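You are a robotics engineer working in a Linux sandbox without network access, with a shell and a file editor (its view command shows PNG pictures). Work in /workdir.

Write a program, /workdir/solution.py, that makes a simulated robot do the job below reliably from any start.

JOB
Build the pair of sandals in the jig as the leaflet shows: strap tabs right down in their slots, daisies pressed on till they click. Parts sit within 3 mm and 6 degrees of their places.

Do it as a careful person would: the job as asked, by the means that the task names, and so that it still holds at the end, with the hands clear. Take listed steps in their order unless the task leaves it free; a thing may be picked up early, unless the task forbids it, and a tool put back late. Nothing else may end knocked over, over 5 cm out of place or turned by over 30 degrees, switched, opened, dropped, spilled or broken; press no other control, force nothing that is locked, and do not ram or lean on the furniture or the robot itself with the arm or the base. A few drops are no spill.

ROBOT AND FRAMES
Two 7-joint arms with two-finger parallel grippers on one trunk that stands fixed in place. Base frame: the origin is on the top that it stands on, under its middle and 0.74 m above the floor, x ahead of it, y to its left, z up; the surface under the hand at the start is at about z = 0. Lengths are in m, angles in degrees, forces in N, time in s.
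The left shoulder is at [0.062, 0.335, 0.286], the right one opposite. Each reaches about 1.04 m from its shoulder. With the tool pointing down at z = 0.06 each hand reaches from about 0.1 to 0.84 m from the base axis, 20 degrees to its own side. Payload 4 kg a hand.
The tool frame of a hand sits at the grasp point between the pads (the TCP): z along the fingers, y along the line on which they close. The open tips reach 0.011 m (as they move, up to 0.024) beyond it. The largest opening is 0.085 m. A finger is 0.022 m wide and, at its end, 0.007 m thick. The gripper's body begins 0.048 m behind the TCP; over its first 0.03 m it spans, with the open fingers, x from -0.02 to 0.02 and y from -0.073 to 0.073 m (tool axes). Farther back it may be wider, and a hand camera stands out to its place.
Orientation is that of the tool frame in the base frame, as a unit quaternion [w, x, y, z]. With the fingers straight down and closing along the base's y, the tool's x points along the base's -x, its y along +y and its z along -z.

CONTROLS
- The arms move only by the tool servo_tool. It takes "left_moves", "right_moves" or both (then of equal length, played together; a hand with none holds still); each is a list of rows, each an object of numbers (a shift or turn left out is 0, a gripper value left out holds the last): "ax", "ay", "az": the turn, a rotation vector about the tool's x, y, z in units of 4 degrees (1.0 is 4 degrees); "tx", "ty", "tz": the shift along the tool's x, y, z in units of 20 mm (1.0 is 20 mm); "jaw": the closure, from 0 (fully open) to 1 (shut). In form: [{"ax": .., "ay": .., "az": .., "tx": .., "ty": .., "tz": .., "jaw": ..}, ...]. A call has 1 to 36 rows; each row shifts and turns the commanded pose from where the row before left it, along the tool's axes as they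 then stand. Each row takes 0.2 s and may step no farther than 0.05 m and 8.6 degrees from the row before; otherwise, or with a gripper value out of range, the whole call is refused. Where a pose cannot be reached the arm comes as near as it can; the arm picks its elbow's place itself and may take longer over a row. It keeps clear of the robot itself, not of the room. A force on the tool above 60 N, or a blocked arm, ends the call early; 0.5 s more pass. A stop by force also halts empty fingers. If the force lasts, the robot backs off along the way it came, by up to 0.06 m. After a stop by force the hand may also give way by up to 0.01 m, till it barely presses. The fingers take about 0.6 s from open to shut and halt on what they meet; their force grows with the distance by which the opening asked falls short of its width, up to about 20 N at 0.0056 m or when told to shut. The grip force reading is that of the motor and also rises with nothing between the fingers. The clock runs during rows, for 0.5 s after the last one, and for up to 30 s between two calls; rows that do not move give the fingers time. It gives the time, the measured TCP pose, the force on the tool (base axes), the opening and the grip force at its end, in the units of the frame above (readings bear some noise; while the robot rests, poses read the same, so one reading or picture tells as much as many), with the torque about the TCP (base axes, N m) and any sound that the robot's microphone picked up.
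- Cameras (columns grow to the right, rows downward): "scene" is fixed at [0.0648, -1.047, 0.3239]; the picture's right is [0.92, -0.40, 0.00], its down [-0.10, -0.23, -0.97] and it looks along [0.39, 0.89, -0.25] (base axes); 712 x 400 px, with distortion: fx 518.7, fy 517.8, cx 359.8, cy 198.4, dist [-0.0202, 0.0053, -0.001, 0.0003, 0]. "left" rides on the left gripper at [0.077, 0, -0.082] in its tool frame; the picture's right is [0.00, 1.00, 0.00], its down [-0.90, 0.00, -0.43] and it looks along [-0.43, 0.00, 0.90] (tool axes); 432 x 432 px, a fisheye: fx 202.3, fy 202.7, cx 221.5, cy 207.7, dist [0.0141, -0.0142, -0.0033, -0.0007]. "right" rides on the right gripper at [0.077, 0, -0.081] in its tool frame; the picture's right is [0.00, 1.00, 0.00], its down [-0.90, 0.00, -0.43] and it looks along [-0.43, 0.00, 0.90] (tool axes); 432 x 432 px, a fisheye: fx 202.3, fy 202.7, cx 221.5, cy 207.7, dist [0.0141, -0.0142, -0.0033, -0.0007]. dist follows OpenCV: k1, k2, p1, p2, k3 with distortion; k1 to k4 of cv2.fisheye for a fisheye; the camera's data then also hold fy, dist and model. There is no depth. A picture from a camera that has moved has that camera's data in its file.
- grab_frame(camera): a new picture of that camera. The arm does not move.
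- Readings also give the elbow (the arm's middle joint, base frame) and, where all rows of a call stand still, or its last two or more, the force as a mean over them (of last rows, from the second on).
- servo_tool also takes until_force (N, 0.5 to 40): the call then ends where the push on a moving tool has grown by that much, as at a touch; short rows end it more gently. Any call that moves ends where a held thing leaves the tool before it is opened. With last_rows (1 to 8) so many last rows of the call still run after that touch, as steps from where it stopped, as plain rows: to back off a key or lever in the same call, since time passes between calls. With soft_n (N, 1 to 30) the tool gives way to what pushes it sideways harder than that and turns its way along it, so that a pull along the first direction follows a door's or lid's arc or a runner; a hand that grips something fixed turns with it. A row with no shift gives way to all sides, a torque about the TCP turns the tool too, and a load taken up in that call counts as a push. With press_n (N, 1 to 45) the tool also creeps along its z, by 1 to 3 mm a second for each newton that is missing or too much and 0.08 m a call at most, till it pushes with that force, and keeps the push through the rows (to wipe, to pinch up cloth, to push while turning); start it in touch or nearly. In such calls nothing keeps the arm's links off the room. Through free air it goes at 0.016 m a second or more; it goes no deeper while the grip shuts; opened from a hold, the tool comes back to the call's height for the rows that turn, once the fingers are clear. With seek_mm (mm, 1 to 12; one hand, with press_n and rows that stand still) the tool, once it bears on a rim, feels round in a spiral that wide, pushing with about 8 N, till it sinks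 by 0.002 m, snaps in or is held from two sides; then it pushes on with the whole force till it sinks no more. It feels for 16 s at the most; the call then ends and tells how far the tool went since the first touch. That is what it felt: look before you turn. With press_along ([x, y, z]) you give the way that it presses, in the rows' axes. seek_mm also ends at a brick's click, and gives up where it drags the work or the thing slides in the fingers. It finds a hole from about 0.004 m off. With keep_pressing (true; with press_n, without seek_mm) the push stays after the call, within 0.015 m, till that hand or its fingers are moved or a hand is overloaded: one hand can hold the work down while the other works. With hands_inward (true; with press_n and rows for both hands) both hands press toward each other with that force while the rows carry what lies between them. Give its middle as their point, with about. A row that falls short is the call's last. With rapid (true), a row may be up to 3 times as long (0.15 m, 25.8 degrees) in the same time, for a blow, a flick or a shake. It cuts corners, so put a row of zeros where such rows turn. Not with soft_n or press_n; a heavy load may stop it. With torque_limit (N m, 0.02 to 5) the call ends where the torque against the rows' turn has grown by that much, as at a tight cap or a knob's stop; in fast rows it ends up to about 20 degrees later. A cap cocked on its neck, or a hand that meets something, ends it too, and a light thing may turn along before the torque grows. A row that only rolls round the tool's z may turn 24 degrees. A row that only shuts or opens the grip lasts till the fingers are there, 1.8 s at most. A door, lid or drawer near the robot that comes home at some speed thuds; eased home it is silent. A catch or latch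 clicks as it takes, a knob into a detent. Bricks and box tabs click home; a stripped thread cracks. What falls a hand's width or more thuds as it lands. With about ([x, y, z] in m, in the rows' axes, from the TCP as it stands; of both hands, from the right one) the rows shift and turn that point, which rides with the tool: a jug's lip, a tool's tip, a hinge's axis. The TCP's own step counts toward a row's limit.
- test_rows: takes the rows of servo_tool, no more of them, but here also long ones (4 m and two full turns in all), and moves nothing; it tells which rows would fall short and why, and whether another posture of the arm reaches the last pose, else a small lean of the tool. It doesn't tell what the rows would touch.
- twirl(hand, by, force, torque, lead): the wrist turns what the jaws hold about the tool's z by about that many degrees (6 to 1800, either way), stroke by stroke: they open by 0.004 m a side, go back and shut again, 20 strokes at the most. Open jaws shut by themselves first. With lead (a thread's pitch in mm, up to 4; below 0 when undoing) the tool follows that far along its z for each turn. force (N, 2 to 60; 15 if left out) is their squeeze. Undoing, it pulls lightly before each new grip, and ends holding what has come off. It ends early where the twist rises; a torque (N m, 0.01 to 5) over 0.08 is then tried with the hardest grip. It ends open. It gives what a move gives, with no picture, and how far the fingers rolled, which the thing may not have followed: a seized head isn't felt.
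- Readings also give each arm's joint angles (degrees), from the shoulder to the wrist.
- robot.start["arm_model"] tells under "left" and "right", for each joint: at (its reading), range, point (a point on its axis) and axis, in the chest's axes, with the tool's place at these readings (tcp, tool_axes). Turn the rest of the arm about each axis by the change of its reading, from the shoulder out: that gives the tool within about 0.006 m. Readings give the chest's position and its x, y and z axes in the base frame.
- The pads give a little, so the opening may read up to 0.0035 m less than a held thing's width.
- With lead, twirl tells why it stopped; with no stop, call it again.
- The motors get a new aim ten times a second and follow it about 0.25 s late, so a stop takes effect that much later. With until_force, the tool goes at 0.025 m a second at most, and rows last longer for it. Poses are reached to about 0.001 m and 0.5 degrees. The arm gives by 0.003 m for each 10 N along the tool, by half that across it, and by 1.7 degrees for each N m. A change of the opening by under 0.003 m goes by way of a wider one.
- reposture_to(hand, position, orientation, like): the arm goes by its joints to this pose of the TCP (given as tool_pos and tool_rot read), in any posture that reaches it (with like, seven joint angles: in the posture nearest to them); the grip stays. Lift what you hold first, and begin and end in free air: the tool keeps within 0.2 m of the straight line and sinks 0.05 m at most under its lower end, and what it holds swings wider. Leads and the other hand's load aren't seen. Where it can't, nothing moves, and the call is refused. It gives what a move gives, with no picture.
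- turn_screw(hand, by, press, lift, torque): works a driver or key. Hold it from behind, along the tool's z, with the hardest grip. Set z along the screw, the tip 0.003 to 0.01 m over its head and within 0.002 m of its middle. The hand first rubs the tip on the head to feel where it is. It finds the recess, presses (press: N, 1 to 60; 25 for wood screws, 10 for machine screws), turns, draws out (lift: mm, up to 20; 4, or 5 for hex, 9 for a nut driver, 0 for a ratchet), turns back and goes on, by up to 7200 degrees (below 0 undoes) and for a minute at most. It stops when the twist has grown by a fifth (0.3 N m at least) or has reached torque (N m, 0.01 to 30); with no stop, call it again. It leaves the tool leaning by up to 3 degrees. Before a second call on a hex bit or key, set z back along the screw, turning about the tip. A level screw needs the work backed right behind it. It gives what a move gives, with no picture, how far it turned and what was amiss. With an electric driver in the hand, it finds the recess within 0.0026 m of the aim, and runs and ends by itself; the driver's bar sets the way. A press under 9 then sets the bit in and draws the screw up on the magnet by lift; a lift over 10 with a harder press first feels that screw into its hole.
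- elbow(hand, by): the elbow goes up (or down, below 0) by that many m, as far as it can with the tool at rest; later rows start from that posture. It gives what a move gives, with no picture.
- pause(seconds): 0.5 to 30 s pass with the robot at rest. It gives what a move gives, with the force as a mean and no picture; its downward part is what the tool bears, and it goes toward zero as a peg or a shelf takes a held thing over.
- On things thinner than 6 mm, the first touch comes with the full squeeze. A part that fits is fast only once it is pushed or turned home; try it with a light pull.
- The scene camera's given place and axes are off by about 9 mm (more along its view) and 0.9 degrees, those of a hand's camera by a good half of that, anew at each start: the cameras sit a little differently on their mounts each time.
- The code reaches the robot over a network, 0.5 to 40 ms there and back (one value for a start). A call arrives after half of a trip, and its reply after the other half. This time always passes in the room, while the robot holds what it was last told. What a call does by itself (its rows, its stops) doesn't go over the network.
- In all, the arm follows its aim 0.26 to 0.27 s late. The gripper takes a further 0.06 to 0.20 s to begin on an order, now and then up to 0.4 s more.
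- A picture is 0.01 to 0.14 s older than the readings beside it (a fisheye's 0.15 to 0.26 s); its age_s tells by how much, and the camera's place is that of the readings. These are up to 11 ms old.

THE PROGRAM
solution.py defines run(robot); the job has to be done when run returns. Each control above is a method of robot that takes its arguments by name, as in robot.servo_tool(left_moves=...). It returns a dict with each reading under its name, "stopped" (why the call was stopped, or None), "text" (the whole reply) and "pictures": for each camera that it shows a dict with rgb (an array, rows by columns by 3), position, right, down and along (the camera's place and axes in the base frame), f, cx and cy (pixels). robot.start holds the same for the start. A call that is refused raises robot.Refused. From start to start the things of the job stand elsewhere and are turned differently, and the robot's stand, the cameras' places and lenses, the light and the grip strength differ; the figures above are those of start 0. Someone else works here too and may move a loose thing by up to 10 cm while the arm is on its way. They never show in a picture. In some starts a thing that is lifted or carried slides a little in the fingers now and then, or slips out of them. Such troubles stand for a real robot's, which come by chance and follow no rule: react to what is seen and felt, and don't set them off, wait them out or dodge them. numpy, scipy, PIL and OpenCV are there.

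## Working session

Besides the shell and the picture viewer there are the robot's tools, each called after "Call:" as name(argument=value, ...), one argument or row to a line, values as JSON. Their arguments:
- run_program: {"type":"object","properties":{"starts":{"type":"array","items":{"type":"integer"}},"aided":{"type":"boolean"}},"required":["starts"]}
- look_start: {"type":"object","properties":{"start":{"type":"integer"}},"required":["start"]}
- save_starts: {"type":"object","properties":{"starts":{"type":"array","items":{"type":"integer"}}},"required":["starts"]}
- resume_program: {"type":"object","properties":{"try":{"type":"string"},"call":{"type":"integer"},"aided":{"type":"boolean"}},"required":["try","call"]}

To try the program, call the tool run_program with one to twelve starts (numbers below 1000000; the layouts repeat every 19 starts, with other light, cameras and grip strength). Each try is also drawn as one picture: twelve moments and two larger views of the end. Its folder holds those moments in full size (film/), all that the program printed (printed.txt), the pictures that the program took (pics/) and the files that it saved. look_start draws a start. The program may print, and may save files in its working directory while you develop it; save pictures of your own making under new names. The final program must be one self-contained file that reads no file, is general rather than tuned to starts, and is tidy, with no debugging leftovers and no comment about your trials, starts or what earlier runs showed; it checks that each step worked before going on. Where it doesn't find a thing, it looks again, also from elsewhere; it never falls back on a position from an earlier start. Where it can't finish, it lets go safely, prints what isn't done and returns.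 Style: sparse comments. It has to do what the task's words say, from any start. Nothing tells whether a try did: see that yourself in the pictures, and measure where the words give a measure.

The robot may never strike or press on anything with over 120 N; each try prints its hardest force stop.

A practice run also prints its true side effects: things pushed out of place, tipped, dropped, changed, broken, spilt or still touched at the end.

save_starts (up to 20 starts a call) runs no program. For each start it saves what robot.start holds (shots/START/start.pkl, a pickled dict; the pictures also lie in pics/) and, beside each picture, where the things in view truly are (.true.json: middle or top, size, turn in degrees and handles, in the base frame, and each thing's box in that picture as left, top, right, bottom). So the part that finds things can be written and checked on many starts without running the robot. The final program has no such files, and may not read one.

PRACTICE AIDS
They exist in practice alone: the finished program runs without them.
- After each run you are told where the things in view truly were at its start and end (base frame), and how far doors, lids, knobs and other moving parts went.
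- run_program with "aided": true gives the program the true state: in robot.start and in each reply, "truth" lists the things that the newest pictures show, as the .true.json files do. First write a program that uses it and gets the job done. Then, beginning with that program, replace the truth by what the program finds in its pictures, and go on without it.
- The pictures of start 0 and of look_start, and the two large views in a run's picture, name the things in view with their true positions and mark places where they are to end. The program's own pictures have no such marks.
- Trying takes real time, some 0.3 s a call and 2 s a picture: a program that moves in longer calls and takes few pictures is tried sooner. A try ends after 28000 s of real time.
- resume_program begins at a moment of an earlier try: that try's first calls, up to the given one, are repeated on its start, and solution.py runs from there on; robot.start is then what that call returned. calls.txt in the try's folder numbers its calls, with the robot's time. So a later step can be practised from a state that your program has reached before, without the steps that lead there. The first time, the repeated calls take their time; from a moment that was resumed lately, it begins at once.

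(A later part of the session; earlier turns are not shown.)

```bash
cd /workdir && cat src/60_work.py src/70_task.py src/90_dbg.py
```

```text
# ---------------------------------------------------------------- handling

IN_HAND = np.array([3 * MM, 0.4 * MM, 1.5 * MM, 1.5 * DEG, 6 * DEG, 1.5 * DEG])


def placed(pose, **coordinates):
    pose = pose.copy()
    for axis, value in coordinates.items():
        pose["xyz".index(axis), 3] = value
    return pose


class Worker(Arm):
    """An arm that keeps clear of the scene while it looks at, takes and puts down things."""

    def __init__(self, robot, name, scene):
        super().__init__(robot, name)
        self.scene, self.partner = scene, None
        place = np.array([0.43, 0.52 * self.side, 0.2])
        self.rest = pointing_down(*place, self.bearing(place))

    def room(self, tool, opening, within):
        within = self.scene.hand_room(tool, opening, within, self.held)
        if self.held:
            within = self.scene.room(Body(self.held.shape, tool @ inverse(self.grip)), within, self.held)
        own, other = (np.linspace(joints[:-1], joints[1:], 8).reshape(-1, 3)
                      for joints in (self.skeleton(tool), self.partner.skeleton(self.partner.pose)))
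        return min(within, cdist(own, other).min() - 0.16)

    def routes(self, goal):
        yield [self.pose, goal]
        for rise in (0, 0.025, 0.05, 0.09, 0.15, 0.24):
            top = max(self.pose[2, 3], goal[2, 3]) + rise
            a, b = placed(self.pose, z=top), placed(goal, z=top)
            plain = [pointing_down(*pose[:3, 3], self.bearing(pose[:3, 3])) for pose in (a, b)]
            for vias in ([], [placed(a, x=0.38), placed(b, x=0.38)], plain[:1], plain[1:],
                         [make_pose(b[:3, :3], a[:3, 3])], [make_pose(a[:3, :3], b[:3, 3])],
                         [placed(pose, x=0.38) for pose in plain]):
                yield [self.pose, a, *vias, b, goal]

    def clear_ways(self, goal, opening):
        ends = (self.pose, goal)
        rooms = [self.room(end, opening, 0.013) - 1.5 * MM for end in ends]

        def passable(tool):
            needed = min(room + 0.1 * apart(tool, end)[0] for room, end in zip(rooms, ends))
            needed = min(needed, 0.0115)
            return np.isfinite(self.strain(tool, slack=1)) and self.room(tool, opening, 0.012) > needed

        for way in sorted((self.sweep(route) for route in self.routes(goal)), key=len):
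            halves = (nudged(a, difference(b, a) / 2) for a, b in zip([self.pose] + way, way))
            if all(map(passable, way[::3] + way[1::3] + way[2::3])) and all(map(passable, halves)):
                yield way

    def way_to(self, goal, opening):
        return next(filter(self.can_follow, islice(self.clear_ways(goal, opening), 4)), None)

    def travel(self, goal, opening=None):
        widest = max(self.opening, opening or 0)
        if abs(self.joints[2]) > 45:
            self.raise_elbow()
        way = self.way_to(goal, widest)
        if way is None:
            self.straighten()
            way = self.way_to(goal, widest)
        if way is None:
            raise Setback(f"the {self.name} hand has no clear way")
        arrived = self.follow(way, opening)
        self.check_hold()
        distance, angle = apart(self.pose, goal)
        if not arrived or distance > 0.015 or angle > 5:
            raise Setback(f"the {self.name} hand did not get where it was sent")

    def straighten(self):
        """Rises into free air and undoes what the joints have wound up."""
        self.move(placed(self.pose, z=max(self.pose[2, 3], 0.2)), until_force=10)
        y = np.clip(self.pose[1, 3], self.shoulder[1] - 0.35, self.shoulder[1] + 0.35)
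        self.move(placed(self.pose, x=min(self.pose[0, 3], 0.42)))
        self.unwind(0.42, y, 0.22)
        self.check_hold()

    def align(self, pose):
        """Brings the held part to the pose, as closely as the arm's scatter allows."""
        skin = self.held.shape.skin
        for _ in range(4):
            self.move(pose @ self.grip, 5 * MM, still=0)
            self.check_hold()
            misses = (transform(self.held.pose, skin) - transform(pose, skin)) * (1, 1, 0.4)
            if np.linalg.norm(misses, axis=1).max() < 0.6 * MM:
                return

    def park(self):
        if apart(self.pose, self.rest)[0] > 0.02:
            self.travel(self.rest)

    def view(self, thing, earlier=(), distance=0.2):
        """A picture of the thing, from another direction than the earlier ones."""
        target, options = thing.middle, []
        for twist, pitch, aside, farther in product(
                range(-120, 121, 30), (25, 0, -15), (0, -0.4, 0.4), (0, 0.04, 0.1)):
            attitude = (turn("z", self.bearing(target) + twist) @ DOWN @ turn("y", pitch))[:3, :3]
            ahead = unit(np.array([aside, 0, 1])) * (distance + farther)
            tool = make_pose(attitude, target - attitude @ transform(CAMERA, ahead))
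            eye = (tool @ CAMERA)[:3, 3]
            way, angle = apart(tool, self.pose)
            sameness = sum(max(0, 42 - angle_between(eye - target, shot.eye - target)) for shot in earlier)
            cost = max(way / 0.4, angle / 70) + self.strain(tool) + farther / 0.03
            options.append((cost + sameness / 5 + abs(angle_between(eye - target, UP) - 26) / 12, tool, eye))
        points = transform(thing.pose, thing.shape.skin[::10])
        for cost, tool, eye in sorted(options, key=itemgetter(0)):
            if np.isinf(cost):
                break
            if tool[2, 3] < 0.1 or self.room(tool, WIDEST, 0.02) < 0.018:
                continue
            if not any(screen.blocks(eye, points).mean() > 0.3 for screen in self.scene.screens(thing)):
                self.travel(tool, WIDEST)
                return self.look()
        raise Setback(f"the {self.name} hand has no view of the {thing.kind}")

    def views(self, thing, count, distance):
        shots = []
        for _ in range(count):
            shots.append(self.view(thing, shots, distance))
        return shots

    def resting_places(self, part):
        """Poses in which the part may be put down, with what each costs."""
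        attitudes = [(0, np.eye(4))]
        if part.kind in STRAPS:
            attitudes += [(8, turn("y", 90)), (8, turn("y", -90))]
        spots = self.scene.free_spots(part)
        spots = sorted(spots, key=lambda spot: self.side * spot[1] < self.side * self.scene.jig.pose[1, 3])
        for (cost, attitude), spot, yaw in product(attitudes, spots[:12:3], range(0, 360, 20)):
            pose = turn("z", yaw) @ attitude @ shift(*-part.shape.middle)
            yield cost, shift(*spot) @ shift(z=-transform(pose, part.shape.skin)[:, 2].min()) @ pose

    def grasp_pose(self, part, grasp):
        """Where the tool takes the part, kept off what it rests on; None if that is blocked."""
        tool = part.pose @ grasp.tool
        lacking = MM - self.scene.room(hand_things(tool, grasp.width)[0], MM, part)
        tool = shift(z=lacking) @ tool
        return tool if lacking < 3 * MM and self.scene.is_clear(tool, grasp, part) else None

    def effort(self, tool):
        return max(self.strain(tool), self.strain(tool @ shift(z=-STAND_OFF), slack=0.5))

    def choose_grasp(self, part, goals):
        """A grasp and the index of the goal it can reach, or None if the part must be turned first."""
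        picks = [(grasp.cost + self.effort(part.pose @ grasp.tool), grasp)
                 for grasp in grasps_for(part.kind, part.side)]
        picks = [pick for pick in picks if np.isfinite(pick[0])]
        takes = lru_cache(None)(lambda i: self.grasp_pose(part, picks[i][1]) is not None)
        direct = ((0, goal, index) for index, goal in enumerate(goals))
        for targets in (direct, ((*place, None) for place in self.resting_places(part))):
            moves = [(extra + cost + self.effort(goal @ grasp.tool), i, goal, index)
                     for extra, goal, index in targets for i, (cost, grasp) in enumerate(picks)
                     if grasp.final or index is None]
            for cost, i, goal, index in sorted(moves, key=itemgetter(0)):
                grasp = picks[i][1]
                if np.isfinite(cost) and takes(i) and self.scene.is_clear(goal @ grasp.tool, grasp, part):
                    log("grasp cost %.1f tilt %.0f->%.0f open %.0f" % (cost, lean(part.pose @ grasp.tool @ DOWN), lean(goal @ grasp.tool @ DOWN), grasp.opening * 1e3), index)  #dbg
                    return grasp, index
        raise Setback(f"the {self.name} hand cannot get at the {part.kind}")

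    def take(self, part, grasp):
        self.travel(part.pose @ grasp.tool @ shift(z=-STAND_OFF), grasp.opening)
        fit = Fit(part.shape, [self.look()], part.pose, leeway(3, 0.3, 0.7, 3), others=self.scene.screens(part))
        note("hover", part, fit)  #dbg
        if fit.quality < 0.65 * part.quality or apart(fit.pose, part.pose)[0] > 5 * MM:
            raise Setback(f"the {part.kind} is no longer where it was")
        part.pose = fit.pose
        tool = self.grasp_pose(part, grasp)
        if tool is None or not all(self.move(tool @ shift(z=-back), until_force=5) for back in (0.01, 0)):
            raise Setback(f"the fingers cannot get round the {part.kind}")
        x, _, z = (inverse(part.pose @ grasp.tool) @ self.pose)[:3, 3]
        self.set_opening(0)
        log("width", self.opening, grasp.width, "off %.1f %.1f" % (x * 1e3, z * 1e3))  #dbg
        if not -5 * MM < self.opening - grasp.width < 4 * MM:
            self.set_opening(grasp.opening)
            raise Setback(f"the fingers did not close on the {part.kind}")
        self.held, self.grip = part, grasp.tool @ shift(x, 0, z)
        self.move(shift(z=0.025) @ self.pose, 0.01)
        self.check_hold()

    def check_hold(self):
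        part = self.held
        if part:
            part.pose = self.pose @ inverse(self.grip)
            if self.opening < 0.018:
                self.held = None
                part.pose = placed(part.pose, z=0.01)
                raise Setback(f"the {part.kind} slipped out of the fingers")

    def see_grip(self):
        """Measures how the held part sits between the fingers."""
        part, shot = self.held, self.look()
        fit = Fit(part.shape, [shot], shot.tool @ inverse(self.grip), IN_HAND, (8, 5, 3, 2),
                  frame=shot.tool @ shift(z=0.014))
        log("grip", np.round(difference(inverse(shot.tool) @ fit.pose, inverse(self.grip)) * [1e3, 1e3, 1e3, 57, 57, 57], 1), "q %.2f" % fit.quality); draw(shot, part.shape, fit.pose)  #dbg
        part.pose, self.grip = fit.pose, inverse(fit.pose) @ shot.tool
        return shot

    def release(self, play=0.012):
        self.ease()
        self.held.pose, self.held = self.pose @ inverse(self.grip), None
        self.set_opening(self.opening + play)
        self.move(self.pose @ shift(z=-STAND_OFF), 0.02)

    def put_down(self):
        part = self.held
        self.see_grip()
        grasp = Grasp(self.grip, self.opening, self.opening + 0.012, 0, False)
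        moves = [(cost + self.effort(pose @ self.grip) + apart(pose @ self.grip, self.pose)[1] / 200, pose)
                 for cost, pose in self.resting_places(part)]
        for cost, pose in sorted(moves, key=itemgetter(0)):
            if np.isfinite(cost) and self.scene.is_clear(shift(z=2 * MM) @ pose @ self.grip, grasp, part):
                break
        else:
            raise Setback(f"there is nowhere to put the {part.kind} down")
        self.travel(shift(z=0.02) @ pose @ self.grip)
        self.see_grip()
        self.move(shift(z=6 * MM) @ pose @ self.grip, 0.01)
        self.move(shift(z=-3 * MM) @ pose @ self.grip, 2 * MM, until_force=2.5)
        self.release()


# ---------------------------------------------------------------- the job

# What each part sits on, and how far it sinks from its first touch (mm).
STEPS = {"sole": ("jig", 8), "cork": ("sole", 20), "footbed": ("cork", 4),
         "toe strap": ("footbed", 14), "instep strap": ("footbed", 14), "daisy": ("toe strap", 5)}
SURE = 0.5


def seats(kind, side):
    """The equally good poses of a part in the frame of what it sits on."""
    base = STEPS[kind][0]
    if kind == "daisy":
        return [shift(z=STUD_FOOT * MM) @ turn("z", yaw + 22.5) for yaw in range(0, 360, 45)]
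    if kind in STRAPS:
        x, y = STRAPS[kind]["place"]
        seat = shift(x * MM, y * side * MM, (THICKNESS[base] - TAB_LENGTH) * MM)
        return [seat, seat @ turn("z", 180)]
    return [shift(0, side * FOOT_APART * MM * (base == "jig"), THICKNESS[base] * MM)]


class Job:
    def __init__(self, robot):
        self.robot, self.scene = robot, Scene()
        self.arms = {side: Worker(robot, name, self.scene) for name, side in SIDES.items()}
        for side, arm in self.arms.items():
            arm.partner = self.arms[-side]

    def prepare(self):
        scene, arms = self.scene, self.arms.values()
        shots = [Shot(self.robot.start["pictures"][arm.name], arm.mount, arm.opening) for arm in arms]
        for arm in arms:
            arm.move(placed(arm.pose, x=0.4, z=0.36))
            arm.unwind(0.45, 0.4 * arm.side, 0.3)
            shots.append(arm.look())
        scene.jig = find_jig(shots)
        log("jig", show(scene.jig.pose), scene.jig.quality)  #dbg
        for arm in arms:
            arm.partner.park()
            shots += self.calibrate(arm) + self.overview(arm)
        scene.board, scene.leaflet, wall = find_furniture(shots)
        scene.fixtures.append(wall)
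        for kind in STEPS:
            found = find_parts(kind, shots, [scene.leaflet])
            scene.loose += [part for part in found[:2] if part.quality > 0.3]
            log(kind, [(part.side, show(part.pose), "%.2f" % part.quality) for part in found[:3]])  #dbg

    def calibrate(self, arm):
        jig, shots = self.scene.jig, []
        for out, height, twist, pitch in ((0.04, 0.19, -75, 0), (0.11, 0.2, 0, -20),
                                          (0.04, 0.19, 85, 0), (0.14, 0.35, 30, 0)):
            yaw = turn("z", arm.bearing(jig.middle) + twist * arm.side)
            eye = shift(*jig.pose[:2, 3]) @ yaw @ shift(out, 0, height)
            tool = eye @ DOWN @ turn("y", pitch) @ shift(*-CAMERA[:3, 3])
            arm.follow(arm.sweep([arm.pose, tool]), still=3)
            shots.append(arm.look())
        jig.pose, jig.quality = calibrate(arm.mount, shots, jig.pose)
        log("calibrated", show(jig.pose), jig.quality)  #dbg
        return shots

    def overview(self, arm):
        shots = []
        for x, y, z, yaw in ((0.42, 0.22, 0.25, 75), (0.52, 0.36, 0.31, 0), (0.42, 0.52, 0.25, -75)):
            arm.travel(pointing_down(x, self.scene.jig.pose[1, 3] + y * arm.side, z, yaw * arm.side))
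            shots.append(arm.look())
        return shots

    def spot(self, part, shots, heights):
        """Looks for the part all over the pictures and moves it to the likeliest place."""
        twins = [thing for thing in self.scene.things(part) if thing.kind == part.kind]
        found = [thing for height in heights
                 for thing in find_parts(part.kind, shots, [self.scene.leaflet], height)
                 if thing.side == part.side and thing.quality > 0.3
                 and all(np.linalg.norm(thing.middle - twin.middle) > 0.025 for twin in twins)]
        log("spot", [(show(thing.pose), "%.2f" % thing.quality) for thing in found])  #dbg
        if found:
            part.pose = max(found, key=lambda thing: thing.quality).pose
        return bool(found)

    def locate(self, arm, part):
        for attempt in range(4):
            shots = arm.views(part, 2, 0.21 if part.side else 0.17)
            poses = [part.pose] + (strap_poses(part.kind, shots, part.middle) if part.kind in STRAPS else [])
            best = confirmed([Thing(part.kind, pose, part.side) for pose in poses], shots, self.scene.screens(part))[0]
            note("locate", part, best, shots)  #dbg
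            if best.quality > SURE:
                part.pose, part.quality = best.pose, best.quality
                return
            if attempt or not self.spot(part, shots, (0.006, 0.035)):
                self.spot(part, arm.views(part, 3, 0.33), (0.006, 0.03, 0.052))
        raise Setback(f"the {part.kind} is not to be found")

    def insert(self, arm, base, seat, side):
        scene, part = self.scene, arm.held
        depth = STEPS[part.kind][1] * MM
        tool = shift(z=depth + 0.022) @ base.pose @ seat @ arm.grip
        aside = 0.085 * side * scene.jig.pose[:3, 1] if part.side else -0.03 * tool[:3, 0]
        arm.travel(shift(*aside) @ tool)
        shot = arm.see_grip()
        fit = Fit(base.shape, [shot], base.pose, leeway(10, 0.1, 0.1, 10), others=[thing for thing in scene.built.values() if thing.pose[2, 3] > base.pose[2, 3] + 3 * MM or thing.kind in STRAPS and thing is not base] + [part])
        note("base", base, fit, [shot])  #dbg
        base.pose = fit.pose
        goal = base.pose @ seat
        arm.travel(shift(z=depth + 0.01) @ goal @ arm.grip)
        arm.move(shift(z=depth + 3 * MM) @ goal @ arm.grip, 2 * MM)
        arm.see_grip()
        arm.align(shift(z=depth + 2 * MM) @ goal)
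        def off(): return np.round(difference(arm.pose @ inverse(arm.grip), goal) * [1e3, 1e3, 1e3, 57, 57, 57], 1)  #dbg
        log("above", off())  #dbg
        arm.move(shift(z=-4 * MM) @ goal @ arm.grip, 3 * MM, until_force=5)
        log("down", off(), arm.force)  #dbg
        for f in (6, 12, 20):
            arm.push(f, 6)
            log("pressed", off(), arm.force)  #dbg
        if not part.side:
            arm.see_grip()
            arm.move(shift(z=6 * MM) @ goal @ arm.grip, 1 * MM, until_force=4)
            log("pulled", off(), arm.force)  #dbg
            arm.push(20, 8)
            log("pressed", off(), arm.force)  #dbg
        arm.release()
        part.pose = goal

    def mount(self, kind, side):
        scene = self.scene
        base = scene.built.get((STEPS[kind][0], side), scene.jig)
        parts = [part for part in scene.loose if part.kind == kind and part.side in (0, side)]
        part = max(parts, key=lambda part: side * part.middle[1])
        for _ in range(6):
            arm = self.arms[1 if part.middle[1] > (scene.jig.middle[1] - 0.2 * side) else -1]
            try:
                arm.partner.park()
                self.locate(arm, part)
                goals = [base.pose @ seat for seat in seats(kind, side)]
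                if apart(part.pose, goals[0])[0] < 3 * MM:
                    scene.loose.remove(part)
                    scene.built[kind, side] = part
                    return
                grasp, index = arm.choose_grasp(part, goals)
                arm.take(part, grasp)
                if index is None:
                    arm.put_down()
                else:
                    self.insert(arm, base, seats(kind, side)[index], side)
            except Setback as setback:
                log("SETBACK", setback)  #dbg
                if arm.held:
                    raise
                arm.move(arm.pose @ shift(z=-STAND_OFF))
        raise Setback("gave up")


def run(robot):
    job = Job(robot)
    job.prepare()
    for kind in STEPS:
        for side in (1, -1):
            log("=====", kind, side)  #dbg
            job.mount(kind, side)
    for arm in job.arms.values():
        arm.park()


import pickle, time, re
DBG = dict(n=0, calls=0, clock=0.0, log=None, shot=None)
def log(*a):
    if DBG["log"] is None: DBG["log"] = open("log.txt", "w", buffering=1)
    print("%4d %5.0f" % (DBG["calls"], DBG["clock"]), *a, file=DBG["log"])
def show(T): return '[%.1f %.1f %.1f] yaw %.1f lean %.1f' % (*T[:3, 3] * 1000, heading(T), lean(T))
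def keep(arm, picture):
    DBG["calls"] += 1
    p = dict(picture); p.update(hand=arm.name, width=arm.opening, error=arm.mount.error, stated=arm.mount.stated, levels=arm.mount.levels,
        held=arm.held and (arm.held.kind, arm.held.side, arm.grip))
    pickle.dump(p, open("p%03d.pkl" % DBG["calls"], "wb"))
    DBG["shot"] = Shot(picture, arm.mount, arm.opening); arm.mount.levels.pop()
def trace(arm, goal, rows, options):
    DBG["calls"] += 1; r = arm.reply; DBG["clock"] = r["clock"]
    extra = [l for l in r["text"].split("\n") if not re.match(r"\s*(left_|right_|chest|clock|left joints allow|right joints allow)", l)]
    log("   .", arm.name, rows, {k: v for k, v in options.items() if k != "press_along"} or "", "err %.1f %.1f" % (apart(arm.pose, goal)[0] * 1e3, apart(arm.pose, goal)[1]),
        np.round(arm.pose[:3, 3] * 1e3, 1), "F", arm.force, "J", arm.joints.round().astype(int), "w %.1f" % (arm.opening * 1e3), re.sub("; the commanded pose[a-z ,']*| \\((left|right) hand\\)", "", " ".join(extra)).replace("the force on the tool changed by as much as was asked", "touch"))
def tested(reply):
    DBG["calls"] += 1
    if DBG["calls"] < 12 or len(reply) > DBG.setdefault("ok", len(reply)) or "hand would" in reply["text"]: log("TEST", reply["text"])
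def draw(shot, shape, pose, others=()):
    k = min(4.0, 150 / np.ptp(shot.project(transform(pose, shape.skin)), axis=0).max() * 1.9)
    im = cv2.resize(shot.rgb[..., ::-1].astype(np.uint8), None, fx=k, fy=k, interpolation=cv2.INTER_CUBIC)
    for e in shape.edges:
        P, px, n = visible_edges(shot, shape, e, pose, others)
        if not len(P): continue
        off, ok = find_edges(shot, e, px, n, 2)
        for p, o, g in zip(px, off, ok):
            cv2.circle(im, tuple(int(round(v * 8)) for v in (p + 0.5) * k - 0.5), 5, (0, 255, 0) if g and abs(o) < 0.7 else (0, 255, 255) if g else (255, 0, 0), -1, cv2.LINE_AA, 3)
    px = shot.project(transform(pose, shape.skin)); c = (px.min(0) + px.max(0)) / 2 * k
    im = cv2.getRectSubPix(im, (360, 360), tuple(float(round(v)) for v in c)); DBG["n"] += 1
    cv2.putText(im, str(DBG["calls"]), (4, 16), 0, 0.5, (0, 255, 255))
    cv2.imwrite("d%03d_%03d.jpg" % (DBG["calls"], DBG["n"]), im)
def note(what, part, fit, shots=None):
    log(what, part.kind, show(fit.pose), "d", np.round(difference(fit.pose, part.pose) * [1e3, 1e3, 1e3, 57, 57, 57], 1), "q %.2f" % fit.quality)
    for s in shots or [DBG["shot"]]: draw(s, part.shape, fit.pose)
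np.set_printoptions(suppress=True, linewidth=200)
```

```bash
cd /workdir && grep -n "=====" runs/012_start7/log.txt; grep -E "ELBOW|UNWIND|TEST|SETBACK" runs/012_start7/log.txt | cut -c1-200; grep -E "ELBOW|UNWIND|SETBACK" runs/012_start14/log.txt | cut -c1-200
```

```text
33:  46    81 ===== sole 1
72:  86   150 ===== sole -1
110: 125   195 ===== cork 1
148: 164   240 ===== cork -1
186: 203   291 ===== footbed 1
243: 264   372 ===== footbed -1
281: 303   417 ===== toe strap 1
324: 345   466 ===== toe strap -1
367: 387   514 ===== instep strap 1
431: 453   590 ===== instep strap -1
475: 496   646 ===== daisy 1
   2     9    . left UNWIND  err 0.4 0.1 [449.9 399.8 300.3] F [ 0.2 -0.4  0.4] J [-9 13  2 93  0 74  0] w 85.2 
   6    20    . right UNWIND  err 0.4 0.4 [ 450.2 -400.3  300.1] F [ 0.2  0.2 -0.6] J [-10  13   1  93   0  74   0] w 85.5 
   9    20 TEST every row is in reach
 218   312 SETBACK the fingers did not close on the footbed
 232   335    . left ELBOW  err 0.0 0.0 [372.4 430.6 113.9] F [ 0.1  0.2 -0.2] J [  3  21  27 126 -16  36 -71] w 85.2 left hand out of reach, approached as far as the arm can: row 1
 312   428    . left ELBOW  err 0.0 0.0 [398.3 305.9 116.8] F [-1.1 -0.5  0.2] J [  54   24   36  133   28   24 -101] w 85.1 left hand out of reach, approached as far as the arm can: row 1
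 411   544    . left ELBOW  err 0.0 0.0 [366.9 114.1 117. ] F [ 0.4 -0.8 -0.2] J [  81   27   27  130   48   26 -121] w 64.7 left hand out of reach, approached as far as the arm can: row 1
 462   605    . right ELBOW  err 0.0 0.0 [ 471.7 -505.9  110. ] F [ 0.1  0.1 -0.7] J [ -12   33   16  103  -12   46 -109] w 85.2 right hand out of reach, approached as far as the arm can: row 1
 550   711    . left ELBOW  err 0.0 0.0 [326.1  55.5 291.7] F [0.  0.1 0. ] J [ 12  18 -21  94 -18  77 114] w 85.2 left hand out of reach, approached as far as the arm can: row 1
 595   761 SETBACK the daisy is not to be found
 658   829 SETBACK the daisy is not to be found
 660   834    . right ELBOW  err 0.0 0.0 [158.5  59.  317.7] F [ 0.9 -0.5  0.3] J [ 71  19 -20  85  18  86  53] w 85.3 right hand out of reach, approached as far as the arm can: row 1
 663   840    . right UNWIND  err 0.6 0.2 [419.8  19.5 219.8] F [-0.1  0.8  0.5] J [45 30  2 82 -1 68  1] w 85.3 
 682   867    . left ELBOW  err 0.0 0.0 [209.5 -20.1 273.8] F [ 0.6  0.2 -0.3] J [ 40  15 -34  98   9  70 102] w 85.2 left hand out of reach, approached as far as the arm can: row 1
 727   919 SETBACK the daisy is not to be found
 737   936    . right ELBOW  err 0.0 0.0 [ 435.9 -383.   104. ] F [-0.1 -0.1  0.5] J [  12   28   27  117  -19   40 -101] w 85.3 right hand out of reach, approached as far as the arm can: row 1
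 783   993 SETBACK the daisy is not to be found
 800  1018    . right ELBOW  err 0.0 0.0 [ 353.3 -551.4  212.9] F [-0.3 -0.2 -0.8] J [-22  24  30  98 -18  75 -14] w 85.3 right hand out of reach, approached as far as the arm can: row 1
 840  1062    . right ELBOW  err 0.0 0.0 [ 484.3 -460.1  256.2] F [ 0.6  0.2 -0.9] J [  8  23  36  91 -14  70 -12] w 85.3 right hand out of reach, approached as far as the arm can: row 1
 846  1069 SETBACK the daisy is not to be found
   2     9    . left UNWIND  err 0.4 0.3 [450.1 400.4 300.1] F [0.1 0.5 0.2] J [-9 13  2 93 -1 74  1] w 85.1 
   6    19    . right UNWIND  err 0.3 0.3 [ 449.9 -400.1  299.7] F [-1.1  0.   1.1] J [-10  13   0  93   0  74   0] w 85.2 
 258   364 SETBACK the fingers cannot get round the footbed
 266   381    . right ELBOW  err 0.0 0.0 [ 287.2 -503.3  107.4] F [ 0.2 -0.4 -0.1] J [ -6  20  40 133 -24  33  12] w 85.2 right hand out of reach, approached as far as the arm can: row 1
 281   398 SETBACK the footbed slipped out of the fingers
 377   518    . right ELBOW  err 0.0 0.0 [ 513.3 -379.6  110.6] F [-0.3 -0.4 -0.1] J [   9   34   23  101  -17   48 -105] w 85.2 right hand out of reach, approached as far as the arm can: row 1
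 497   674    . left ELBOW  err 0.0 0.0 [432.1 520.9 201.1] F [-0.7  0.5  0.8] J [-16  21  15 102  -6  58   6] w 85.2 left hand out of reach, approached as far as the arm can: row 1
 597   800 SETBACK the left hand has no view of the daisy
 601   813    . left UNWIND  err 0.6 0.1 [420.2  -5.4 219.6] F [0.4 0.1 0.9] J [43 29  1 84  0 67  1] w 85.5 
 644   863    . right ELBOW  err 0.0 0.0 [344.  -99.2 249.8] F [0.6 0.2 0.5] J [ 10  15 -36 104  10  65  93] w 85.3 right hand out of reach, approached as far as the arm can: row 1
 665   886 SETBACK the daisy is not to be found
 683   916    . left UNWIND  err 0.8 0.1 [420.4 -19.4 220.2] F [1.  0.1 0.4] J [44 30  1 82 -1 68  1] w 85.5 
 690   930    . left UNWIND  err 0.9 0.3 [420.7 -19.6 220.4] F [-0.3 -0.5 -0.6] J [44 30  0 82  0 68  1] w 85.5 
 697   938 SETBACK the left hand has no view of the daisy
 760  1016 SETBACK the daisy is not to be found
```

```bash
cd /workdir && ./L 012_start7 303 345; ./L 012_start7 387 600
```

```text
 303 417 locate footbed [338.9 -166.1 45.5] yaw -0.5 lean 0.2 d [ 0.1 0.3 0.4 0.1 -0.1 0. ] q 0.93
 303 417 ===== toe strap 1
 311 426 locate toe strap [478.4 284.7 10.1] yaw 175.4 lean 1.1 d [-0.3 13.1 0.3 47.7 -1.8 1.2] q 0.77
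 311 426 grasp cost 0.0 tilt 1->0 open 81 1
 312 428 . left ELBOW err 0.0 0.0 [398.3 305.9 116.8] F [-1.1 -0.5 0.2] w 85.1 left hand out of reach, approached as far as the arm can: row 1
 315 431 hover toe strap [478.0 284.2 10.1] yaw 174.4 lean 1.0 d [-0.4 -0.4 0. -0. -0.4 -1. ] q 0.76
 318 437 width 0.0639 0.0632633431797068 off -0.1 0.0
 322 442 grip [ 2.1 -0.4 -0.4 1.3 0.4 -0.3] q 0.72
 322 442 base footbed [337.5 -55.8 44.9] yaw 1.1 lean 0.2 d [ 0.3 -0. 0. 0. 0. -0.1] q 0.76
 326 445 grip [ 0.1 -0.2 -0.1 0.7 -0.1 0.1] q 0.73
 328 446 above [ 0. 0.2 16. -0.1 0.1 -0.3]
 329 448 . left 9 {'until_force': 5} err 5.6 0.3 [376.5 -53.6 74.3] F [2.8 0.6 1.3] w 63.9 stopped in row 7: touch
 329 448 down [ 1.1 0.6 1.4 -0. -0.2 -0.3] [2.8 0.6 1.3]
 330 450 pressed [ 1.1 0.4 1.3 0.1 -0.3 -0.3] [1.5 2.1 6.1]
 331 452 pressed [ 1.1 0.3 1.3 0.1 -0.4 -0.3] [ 0.8 1.2 11.4]
 332 454 pressed [ 1. -0.3 0.9 -0.1 -0.3 -0.4] [-0.2 4. 21. ]
 333 454 grip [ 0.2 -0.2 -0.2 0.4 0. -0. ] q 0.56
 334 454 . left 8 {'until_force': 4} err 4.8 0.5 [376.3 -54.4 73.9] F [0.4 1. 1.2] w 63.9 stopped in row 2: touch
 334 454 pulled [ 1.1 -0.1 1.3 0.2 -0.3 -0.4] [0.4 1. 1.2]
 335 457 pressed [ 1.9 -0.7 1.1 0.2 -0.4 -0.4] [-4.2 4.8 20. ]
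 345 466 locate toe strap [376.2 -53.6 40.3] yaw -179.3 lean 5.8 d [-1.3 1.2 0.5 5.7 0.6 -0.4] q 0.78
 345 466 ===== toe strap -1
 387 514 locate toe strap [378.6 -167.9 40.9] yaw 179.2 lean 2.2 d [ -0.6 -0.9 0.4 -0.1 3.2 178.8] q 0.73
 387 514 ===== instep strap 1
 395 523 locate instep strap [557.1 146.9 0.4] yaw 16.9 lean 0.3 d [ 0.5 0.5 1.9 0.8 0.1 -0.2] q 0.73
 395 523 grasp cost 1.0 tilt 30->30 open 70 None
 398 526 hover instep strap [557.5 147.0 0.3] yaw 17.6 lean 1.0 d [ 0.4 0. -0. 0.2 -0.7 0.6] q 0.84
 401 533 width 0.0526 0.05221342614461812 off 0.7 -1.0
 403 534 grip [ 1. 0.1 -0.5 0.1 -1.3 -0.4] q 0.77
 406 536 grip [-0.5 0.1 -0.1 -0.1 -0.4 -0.1] q 0.84
 408 539 . left 7 {'until_force': 2.5} err 4.4 0.2 [401.7 127.3 57.5] F [0.5 0. 1.1] w 52.6 stopped in row 5: touch
 411 544 . left ELBOW err 0.0 0.0 [366.9 114.1 117. ] F [ 0.4 -0.8 -0.2] w 64.7 left hand out of reach, approached as far as the arm can: row 1
 417 549 locate instep strap [413.3 131.4 9.1] yaw 19.7 lean 0.4 d [-0.5 -0.4 -1.3 -0. -0.4 -0.4] q 0.81
 417 549 grasp cost 0.0 tilt 0->0 open 70 0
 420 552 hover instep strap [413.4 131.4 9.1] yaw 20.3 lean 0.4 d [ 0.2 0. -0.1 0.3 0.1 0.6] q 0.76
 423 559 width 0.0527 0.05221342614461812 off 0.2 0.2
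 427 563 grip [ 1.9 -0.4 -0.3 0.8 0.9 0.4] q 0.80
 427 563 base footbed [337.9 -56.4 44.9] yaw 0.5 lean 0.2 d [ 0.4 -0.7 -0. -0. 0. -0.6] q 0.61
 431 566 grip [-0.4 0. -0.1 -0. -0.7 0.2] q 0.84
 435 569 above [-0.3 -1.1 16.5 -0.3 -0. -0. ]
 436 571 . left 9 {'until_force': 5} err 4.8 0.2 [325.9 -50.5 88.3] F [ 0.3 -0.7 2.3] w 52.7 stopped in row 8: touch
 436 571 down [ 1. 1.5 0.5 0.2 0.1 -0. ] [ 0.3 -0.7 2.3]
 437 573 pressed [ 1.1 1.4 0.4 0.2 -0. -0. ] [1. 1.2 6.3]
 438 575 pressed [ 1.2 1.1 0.3 0.2 -0. -0. ] [-1.2 2.4 11.6]
 439 576 pressed [ 1.3 1.1 0.1 0.1 -0.2 -0. ] [-1.4 4.1 19.8]
 440 576 grip [-0.1 -0.2 0. 0.2 0.1 -0.2] q 0.67
 441 578 . left 8 {'until_force': 4} err 5.9 0.4 [325.6 -50.9 88. ] F [-0.5 -0.1 0. ] w 52.7 stopped in row 2: touch
 441 578 pulled [ 0.8 1.2 0.2 0.3 -0.3 0.1] [-0.5 -0.1 0. ]
 442 580 pressed [ 2.2 0.3 -0.1 0.3 -0.5 0.1] [-3.1 5.6 20.2]
 453 590 locate instep strap [326.2 -51.2 39.8] yaw 0.8 lean 2.0 d [ 0.3 0.9 -0.1 2. 0.1 0.3] q 0.67
 453 590 ===== instep strap -1
 461 602 locate instep strap [471.0 -509.8 9.2] yaw 11.3 lean 0.9 d [-0. 2.2 2.4 3.6 -0.1 0.6] q 0.79
 461 602 grasp cost 0.3 tilt 1->0 open 70 0
 462 605 . right ELBOW err 0.0 0.0 [ 471.7 -505.9 110. ] F [ 0.1 0.1 -0.7] w 85.2 right hand out of reach, approached as far as the arm can: row 1
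 465 611 hover instep strap [471.2 -509.8 9.2] yaw 10.7 lean 0.6 d [ 0.2 -0. 0. -0.1 0.3 -0.6] q 0.86
 468 617 width 0.0528 0.05221342614461812 off 0.4 0.5
 472 622 grip [-1.6 -0.1 -0.2 0.1 -0.1 -0.2] q 0.83
 472 622 base footbed [339.3 -166.6 45.5] yaw -1.1 lean 0.2 d [ 0.1 -0.2 -0. 0. 0. -0.6] q 0.71
 476 625 grip [ 0.3 -0.1 0. 0.1 0.3 0.1] q 0.80
 480 628 above [-1. 0.1 15.6 0.3 -0.3 0.1]
 481 630 . right 9 {'until_force': 5} err 3.6 0.3 [ 329.7 -170.6 87.7] F [-0.1 0.9 0.1] w 52.8 stopped in row 8: touch
 481 630 down [ 0.4 0.4 -0.5 0.1 0.3 0. ] [-0.1 0.9 0.1]
 482 632 pressed [ 0.5 0.4 -0.6 -0. 0.1 0.1] [-0.2 -0.9 5. ]
 483 633 pressed [ 0.6 0.5 -0.7 -0. 0. 0.1] [-1.7 -1.5 13.8]
 484 635 pressed [ 0.7 0.7 -0.9 -0. -0.1 0.1] [-2.9 -2.9 21.1]
 485 635 grip [-0.3 -0.3 -0. 0.6 -0. -0.1] q 0.63
 486 636 . right 9 {'until_force': 4} err 6.6 0.6 [ 328.5 -170.5 87.6] F [-0.3 -0.3 0.5] w 52.8 stopped in row 2: touch
 486 636 pulled [-0.8 0.7 -0.5 0.6 -0. 0.2] [-0.3 -0.3 0.5]
 487 638 pressed [-0.6 0.3 -0.8 0.6 -0.3 0.4] [-2.3 0.5 18.3]
 496 646 locate instep strap [326.7 -170.5 40.9] yaw -1.2 lean 1.0 d [-0.6 0.4 0.4 0.8 0.5 -0.1] q 0.68
 496 646 ===== daisy 1
 504 657 locate daisy [483.8 2.3 9.4] yaw 25.5 lean 2.0 d [-0.8 -1.4 0.9 -3.2 3.1 0.9] q 0.92
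 504 657 grasp cost 0.0 tilt 2->6 open 45 4
 507 660 hover daisy [483.6 1.8 9.4] yaw 25.4 lean 1.9 d [-0.2 -0.5 0. 0.1 0.1 -0.1] q 0.87
 510 666 width 0.0286 0.027 off -0.1 -0.4
 514 670 grip [ 0.2 0. 0. 0.1 -3.7 0.1] q 0.58
 514 670 base toe strap [377.0 -54.1 40.3] yaw -179.6 lean 5.8 d [ 0.8 -0.5 -0. -0. -0. -0.3] q 0.86
 518 673 grip [-0.5 -0. -0. 0.1 -2.2 0.1] q 0.52
 522 676 above [-0.2 0.5 7.5 -0. -0.2 -0.2]
 523 677 . left 6 {'until_force': 5} err 9.1 0.5 [375.6 -59.1 116.2] F [ 0. -1.2 1.6] w 28.6 stopped in row 4: touch
 523 677 down [-0.7 0.4 5. 0.3 0.1 0.3] [ 0. -1.2 1.6]
 524 679 pressed [-0.3 0.2 4.7 0.4 -0.1 0.3] [-0.4 -0.2 4.8]
 525 680 pressed [ 0.1 -0.9 4.4 0.2 -0.2 0.3] [-1.1 0.4 10.7]
 526 682 pressed [ 2.1 -3. 2.2 -0.3 -0.6 0.3] [ 0.4 -3.3 16. ]
 527 682 grip [-0.5 0. -0.3 0. -3.7 0. ] q 0.38
 528 684 . left 8 {'until_force': 4} err 5.0 0.9 [377.6 -61.3 113.4] F [0.4 0.1 1.9] w 28.6 stopped in row 6: touch
 528 684 pulled [ 1.8 -2.6 2.5 0.5 0.7 -0.1] [0.4 0.1 1.9]
 529 686 pressed [ 3.7 -6.9 -1.4 -0.2 -0. -0. ] [ 0.8 -0.6 18.2]
 540 697 locate daisy [377.6 -58.6 85.8] yaw 22.9 lean 5.8 d [0. 0. 0. 0. 0. 0.] q 0.00
 540 697 spot []
 549 706 spot []
 550 711 . left ELBOW err 0.0 0.0 [326.1 55.5 291.7] F [0. 0.1 0. ] w 85.2 left hand out of reach, approached as far as the arm can: row 1
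 556 715 locate daisy [377.6 -58.6 85.8] yaw 22.9 lean 5.8 d [0. 0. 0. 0. 0. 0.] q 0.00
 565 723 spot [('[431.2 -392.8 39.2] yaw 23.9 lean 7.4', '0.33')]
 571 732 locate daisy [433.4 -392.7 42.3] yaw 33.2 lean 15.5 d [ 2.2 0. 3.1 10.2 -7.7 8.4] q 0.08
 580 742 spot []
 586 751 locate daisy [433.0 -391.9 41.7] yaw 35.7 lean 16.8 d [ 1.8 0.9 2.4 11.6 -8.2 10.8] q 0.08
 595 761 spot []
 595 761 SETBACK the daisy is not to be found
```

```bash
cd /workdir && ./L 012_start14 245 320;  ./L 012_start14 490 600
```

```text
 245 348 locate footbed [337.5 -105.1 44.9] yaw 1.1 lean 0.7 d [-0.4 -1.5 0.3 -0.3 0.2 -0.1] q 0.82
 245 348 ===== footbed -1
 253 357 locate footbed [344.8 -449.2 9.5] yaw 0.1 lean 0.1 d [ 0.4 0.2 0.8 0.4 -0. -0.1] q 0.94
 253 357 grasp cost 0.6 tilt 0->0 open 75 0
 256 360 hover footbed [344.7 -449.1 9.2] yaw 0.2 lean 0.3 d [-0.1 0.1 -0.3 -0.2 0.1 0.1] q 0.89
 258 364 . right 3 {'until_force': 5} err 2.0 0.2 [ 317.5 -453.3 32.1] F [0.7 0. 1.6] w 75.2 stopped in row 3: touch
 258 364 SETBACK the fingers cannot get round the footbed
 265 370 locate footbed [343.8 -457.1 9.8] yaw 13.9 lean 2.0 d [-0.9 -8. 0.6 2.2 0.4 13.7] q 0.06
 265 370 spot [('[303.7 -479.2 9.6] yaw 0.0 lean 0.3', '0.96')]
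 266 381 . right ELBOW err 0.0 0.0 [ 287.2 -503.3 107.4] F [ 0.2 -0.4 -0.1] w 85.2 right hand out of reach, approached as far as the arm can: row 1
 272 386 locate footbed [303.6 -479.2 9.7] yaw 0.0 lean 0.2 d [-0. 0. 0. 0.1 0.1 0. ] q 0.94
 272 386 grasp cost 0.8 tilt 10->10 open 75 0
 275 388 hover footbed [303.4 -478.8 9.5] yaw 0.0 lean 0.2 d [-0.3 0.4 -0.2 -0. 0. 0. ] q 0.88
 278 394 width 0.0567 0.057 off 0.4 -0.6
 281 398 . right 7 err 2.1 0.3 [ 314. -302.9 96. ] F [ 0.7 -0.6 -0.1] w 0.0 stopped in row 7: the held thing left the tool
 281 398 SETBACK the footbed slipped out of the fingers
 288 403 locate footbed [356.7 -292.2 10.0] yaw -1.6 lean 9.8 d [17.6 6.7 0. 7.3 -6.1 -1.2] q 0.06
 288 403 spot [('[315.9 -379.4 9.5] yaw -8.4 lean 0.0', '0.96')]
 294 417 locate footbed [315.5 -378.9 9.3] yaw -8.3 lean 0.1 d [-0.4 0.5 -0.2 0. 0. 0. ] q 0.96
 294 417 grasp cost 0.9 tilt 10->10 open 75 0
 297 419 hover footbed [315.8 -379.3 9.2] yaw -8.3 lean 0.1 d [ 0.3 -0.4 -0.1 -0. 0.1 -0. ] q 0.94
 300 426 width 0.0571 0.057 off 0.1 0.4
 304 429 grip [-0.6 0.4 -0.2 -0.3 0.3 0.3] q 0.67
 304 429 base cork [340.2 -214.9 29.6] yaw -1.0 lean 0.2 d [-0.4 -0.2 -0. -0. -0. -0.3] q 0.88
 308 433 grip [ 0. 0. -0. 0.1 -0. -0. ] q 0.66
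 312 436 above [-0.5 -0.6 6.2 0. 0.1 0.2]
 313 438 . right 6 {'until_force': 5} err 4.4 0.3 [ 315. -218.7 67.6] F [-0.1 -0.5 -0.2] w 57.1 stopped in row 4: touch
 313 438 down [-0.3 -0.2 0.3 -0.1 0.2 0.2] [-0.1 -0.5 -0.2]
 314 439 pressed [-0.2 -0.2 0.2 -0.1 0.2 0.2] [ 0.5 -0.1 5.9]
 315 441 pressed [-0.2 -0.2 0.2 -0.1 0.1 0.2] [-1.3 -0.8 10.5]
 316 443 pressed [-0.2 -0.2 0.2 -0.1 0.1 0.2] [-2.3 -1.3 20.5]
 494 667 locate instep strap [327.4 -218.9 40.4] yaw -0.6 lean 1.8 d [-1.4 0.9 -0.2 1.7 0.6 0.3] q 0.64
 494 667 ===== daisy 1
 497 674 . left ELBOW err 0.0 0.0 [432.1 520.9 201.1] F [-0.7 0.5 0.8] w 85.2 left hand out of reach, approached as far as the arm can: row 1
 504 689 locate daisy [669.9 177.9 -1.4] yaw 23.3 lean 1.3 d [-0.2 -1. -0.1 -1.3 2. -0.1] q 0.79
 504 689 grasp cost 0.1 tilt 1->2 open 45 1
 507 697 hover daisy [669.8 177.6 -1.4] yaw 23.5 lean 1.2 d [-0.1 -0.3 0. 0.1 0. 0.1] q 0.85
 510 703 width 0.0284 0.027 off -0.1 -1.7
 514 709 grip [-0.5 0.2 -0.3 -0.3 -5.9 0.2] q 0.63
 514 709 base toe strap [378.4 -104.7 39.8] yaw 1.1 lean 2.2 d [-0.1 -0.4 0. -0. -0. 0. ] q 0.85
 518 712 grip [-0.2 0. -0.1 0.1 -1.6 0.2] q 0.62
 522 715 above [-0.3 0.3 7. -0. -0.2 -0.2]
 523 716 . left 6 {'until_force': 5} err 8.7 0.3 [ 375.9 -105. 116.3] F [ 0.1 -0.7 1.5] w 28.4 stopped in row 4: touch
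 523 716 down [ 0. 0.2 4.7 -0. -0.2 -0.1] [ 0.1 -0.7 1.5]
 524 718 pressed [ 0.2 -0.3 4.4 -0. 0. -0.1] [-1.2 0.8 5.2]
 525 720 pressed [ 0.3 -1. 4.1 -0.2 -0.2 -0.1] [-2.2 0.6 12.2]
 526 722 pressed [ 1.6 -2.8 3.3 -0.5 -0.4 -0.2] [-1.3 1.1 20.2]
 527 722 grip [-0.1 0.2 -0.4 -0.2 -2.4 0. ] q 0.54
 528 724 pulled [ 1.1 -2.1 3.9 -0.1 -0.1 -0.1] [ 0.1 -3.4 13.6]
 529 726 pressed [ 1.2 -1.6 3.8 -0.2 -0.2 -0.1] [ 0.2 0.5 20.6]
 540 736 locate daisy [376.5 -103.6 88.8] yaw 69.9 lean 11.6 d [ -1.7 2.9 3.4 -3.8 -11.2 1.1] q 0.72
 540 736 grasp cost 0.0 tilt 12->2 open 45 1
 543 739 hover daisy [377.2 -103.5 88.8] yaw 69.9 lean 11.7 d [ 0.7 0.1 0. 0. -0. -0. ] q 0.64
 546 745 width 0.0286 0.027 off 0.5 -0.3
 550 748 grip [-0.2 0.2 -0.2 -0.2 -2.5 -0. ] q 0.62
 550 748 base toe strap [378.7 -104.6 39.8] yaw 1.1 lean 2.2 d [ 0.3 0.2 0. -0. 0. -0. ] q 0.81
 554 751 grip [-0. 0. -0. -0.1 -0. 0.3] q 0.60
 555 752 above [ 0.4 0. 7.2 0.1 -0.4 -0.3]
 556 754 . left 6 {'until_force': 5} err 8.4 0.4 [ 378.8 -107.6 114.9] F [-0.3 0.2 0.5] w 28.6 stopped in row 4: touch
 556 754 down [ 0.7 -0.8 4.3 -0.2 -0.3 0.2] [-0.3 0.2 0.5]
 557 755 pressed [ 1.3 -0.5 4. -0.2 0.1 0.3] [-0.4 -0.3 5.4]
 558 757 pressed [ 1.8 -0.7 3.7 -0.3 0. 0.2] [-2.2 0.8 13. ]
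 559 759 pressed [ 3.6 -2.6 2.8 -0.5 -0.4 0.3] [-0.6 0.6 18.4]
 560 759 grip [-0.6 0. -0.7 0.1 -7.8 0.2] q 0.55
 561 761 . left 9 {'until_force': 4} err 4.8 2.2 [ 380.3 -107. 114. ] F [ 0.2 -0.2 2.4] w 28.6 stopped in row 6: touch
 561 761 pulled [ 3.3 -1.4 4.1 1.4 1.7 0.1] [ 0.2 -0.2 2.4]
 562 763 pressed [ 6.7 -6.2 -0. 0.5 1.1 0.2] [ 0.9 -0.3 17.4]
 573 774 locate daisy [378.5 -106.3 85.5] yaw 68.6 lean 2.2 d [0. 0. 0. 0. 0. 0.] q 0.00
 573 774 spot []
 582 784 spot []
 588 792 locate daisy [378.5 -106.3 85.5] yaw 68.6 lean 2.2 d [0. 0. 0. 0. 0. 0.] q 0.00
 597 800 spot [('[579.0 -400.1 25.8] yaw 3.2 lean 5.5', '0.39')]
 597 800 SETBACK the left hand has no view of the daisy
```

```bash
cd /workdir && ls runs/012_start7 | grep -v -E '^(p[0-9]+.pkl|d[0-9_]+.jpg)$'; ls runs/012_start7/film; ls runs/012_start7/pics | tail -5; cat runs/012_start7/printed.txt | tail -20; cat dev/tv.py dev/sheet.py dev/ed.py build.sh
```

```text
calls.txt
film
film.png
log.txt
pics
printed.txt
solution.py
00_0s.png
01_45s.png
02_74s.png
03_138s.png
04_199s.png
05_251s.png
06_353s.png
07_436s.png
08_596s.png
09_825s.png
10_919s.png
11_1073s.png
891_right.png
895_right.json
895_right.png
898_right.json
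898_right.png
Traceback (most recent call last):
  File "solution.py", line 1523, in run
    job.mount(kind, side)
    ~~~~~~~~~^^^^^^^^^^^^
  File "solution.py", line 1514, in mount
    raise Setback("gave up")
<run_path>.Setback: gave up
import sys,pickle,time,glob;sys.path.insert(0,'/workdir/dev')
from lib import *
import lib
from vis import load,grid
np.set_printoptions(precision=2,suppress=True,linewidth=170)
def mounts(start): return {h:Mount(start['pictures'][h],np.array(start[h+'_tool_pos'])) for h in SIDES}
def show(T): return '[%.1f %.1f %.1f] yaw %.1f lean %.1f'%(*T[:3,3]*1000,heading(T),lean(T))
def overlay(shot,shape,pose,k=3,size=None,others=(),reach=2):
    im=cv2.resize(shot.rgb[...,::-1].astype(np.uint8),None,fx=k,fy=k,interpolation=cv2.INTER_CUBIC)
    for e in shape.edges:
        P,px,n=visible_edges(shot,shape,e,pose,others)
        if not len(P): continue
        off,ok=find_edges(shot,e,px,n,reach)
        for p,o,g in zip(px,off,ok):
            cv2.circle(im,tuple(int(round(v*8)) for v in (p+0.5)*k-0.5),6,(0,255,0) if g and abs(o)<0.7 else (0,255,255) if g else (255,0,0),-1,cv2.LINE_AA,3)
    if size:
        c=shot.project(transform(pose,shape.middle))*k; im=cv2.getRectSubPix(im,size,tuple(float(round(v)) for v in c))
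    return im
def closeups():
    S={}
    for run,st,n,x0 in (('004_start0',0,8,[0.289,-0.11]),('005_start4',4,4,[0.339,-0.01])):
        M=mounts(load(f'/workdir/shots/{st}/start.pkl'))
        for f in glob.glob(f'/workdir/runs/{run}/*.pkl'):
            p=load(f); S[st,f.split('/')[-1][:-4]]=Shot(p,M[p['hand']],p['width'])
        for h in SIDES:
            T,q=calibrate(M[h],[S[st,f'jig_{h}{i}'] for i in range(n)],shift(*x0,0.0092))
            print(h,show(T),'%.2f'%q,difference(M[h].error,np.eye(4))*1000,M[h].stated[:3,3]*1000)
    return S
def truth(st):
    import json
    out={}
    for f in sorted(glob.glob(f'/workdir/shots/{st%19}/pics/*.true.json')):
        T=json.load(open(f)); T=T['things'] if isinstance(T,dict) else T
        for t in T: out[t['name'],tuple(t['centre'])]=t
    return list(out.values())
def survey(st):
    d=f'/workdir/runs/007_start{st}/'; s0=load(d+'start.pkl'); M=mounts(s0); S={}
    for f in glob.glob(d+'*[0-9].pkl'):
        p=load(f); S[f.split('/')[-1][:-4]]=Shot(p,M[p['hand']],p['width'])
    for h in SIDES: S['start_'+h]=Shot(s0['pictures'][h],M[h],0.085)
    return M,S
def versus(thing,T):
    key={'cork':'cork','sole':'sole'}.get(thing.kind,thing.kind); side={1:'left',-1:'right',0:''}[thing.side]
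    c=[t for t in T if key in t['name'] and side in t['name']]
    t=min(c,key=lambda t:np.linalg.norm(t['centre']-thing.middle)); d=(thing.middle-t['centre'])*1e3
    return '%s%+d q%.2f d=%.0f,%.0f,%.0f lean %.0f/%d'%(thing.kind[:4],thing.side,thing.quality,*d,lean(thing.pose),t['tilt'])
class M0: pass
def pic(run,n):
    p=load(glob.glob(f'/workdir/runs/{run}*/p{n:03d}.pkl')[0]); m=M0(); m.error,m.stated,m.levels=p['error'],p['stated'],p.get('levels',[]); s=Shot(p,m,p['width']); s.held=p['held']; s.name=p['hand']; return s
def pics(run): return sorted(int(f.split('/')[-1][1:-4]) for f in glob.glob(f'/workdir/runs/{run}*/p[0-9]*.pkl'))
import sys,glob,cv2,numpy as np
from vis import grid
run=glob.glob(f'/workdir/runs/{sys.argv[1]}*')[0]; lo,hi=int(sys.argv[2]),int(sys.argv[3]); k=int(sys.argv[4]) if len(sys.argv)>4 else 240
fs=[f for f in sorted(glob.glob(run+'/d*.jpg')) if lo<=int(f.split('/')[-1][1:].split('_')[0])<=hi]
cv2.imwrite('/workdir/v/a.png',grid([cv2.resize(cv2.imread(f),(k,k),interpolation=cv2.INTER_AREA) for f in fs],min(len(fs),max(4,1600//k))))
import glob
def sub(n,a,b):
    f=glob.glob(f'/workdir/src/{n}*.py')[0]; s=open(f).read(); assert s.count(a)==1,(s.count(a),a); open(f,'w').write(s.replace(a,b))
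def between(n,a,b,new):
    f=glob.glob(f'/workdir/src/{n}*.py')[0]; s=open(f).read(); i=s.index(a); j=s.index(b,i+1) if b else len(s); open(f,'w').write(s[:i]+new+s[j:])
#!/bin/bash
cd /workdir; cat src/*.py > dev/lib.py
if [ "$1" = final ]; then cat src/[1-8]*.py | grep -v '#dbg$' > solution.py; else cat src/*.py "$@" > solution.py; fi
python3 -m py_compile solution.py
```

```bash
cd /workdir && python3 dev/sheet.py 012_start7 500 545
```

```text
(no output)
```

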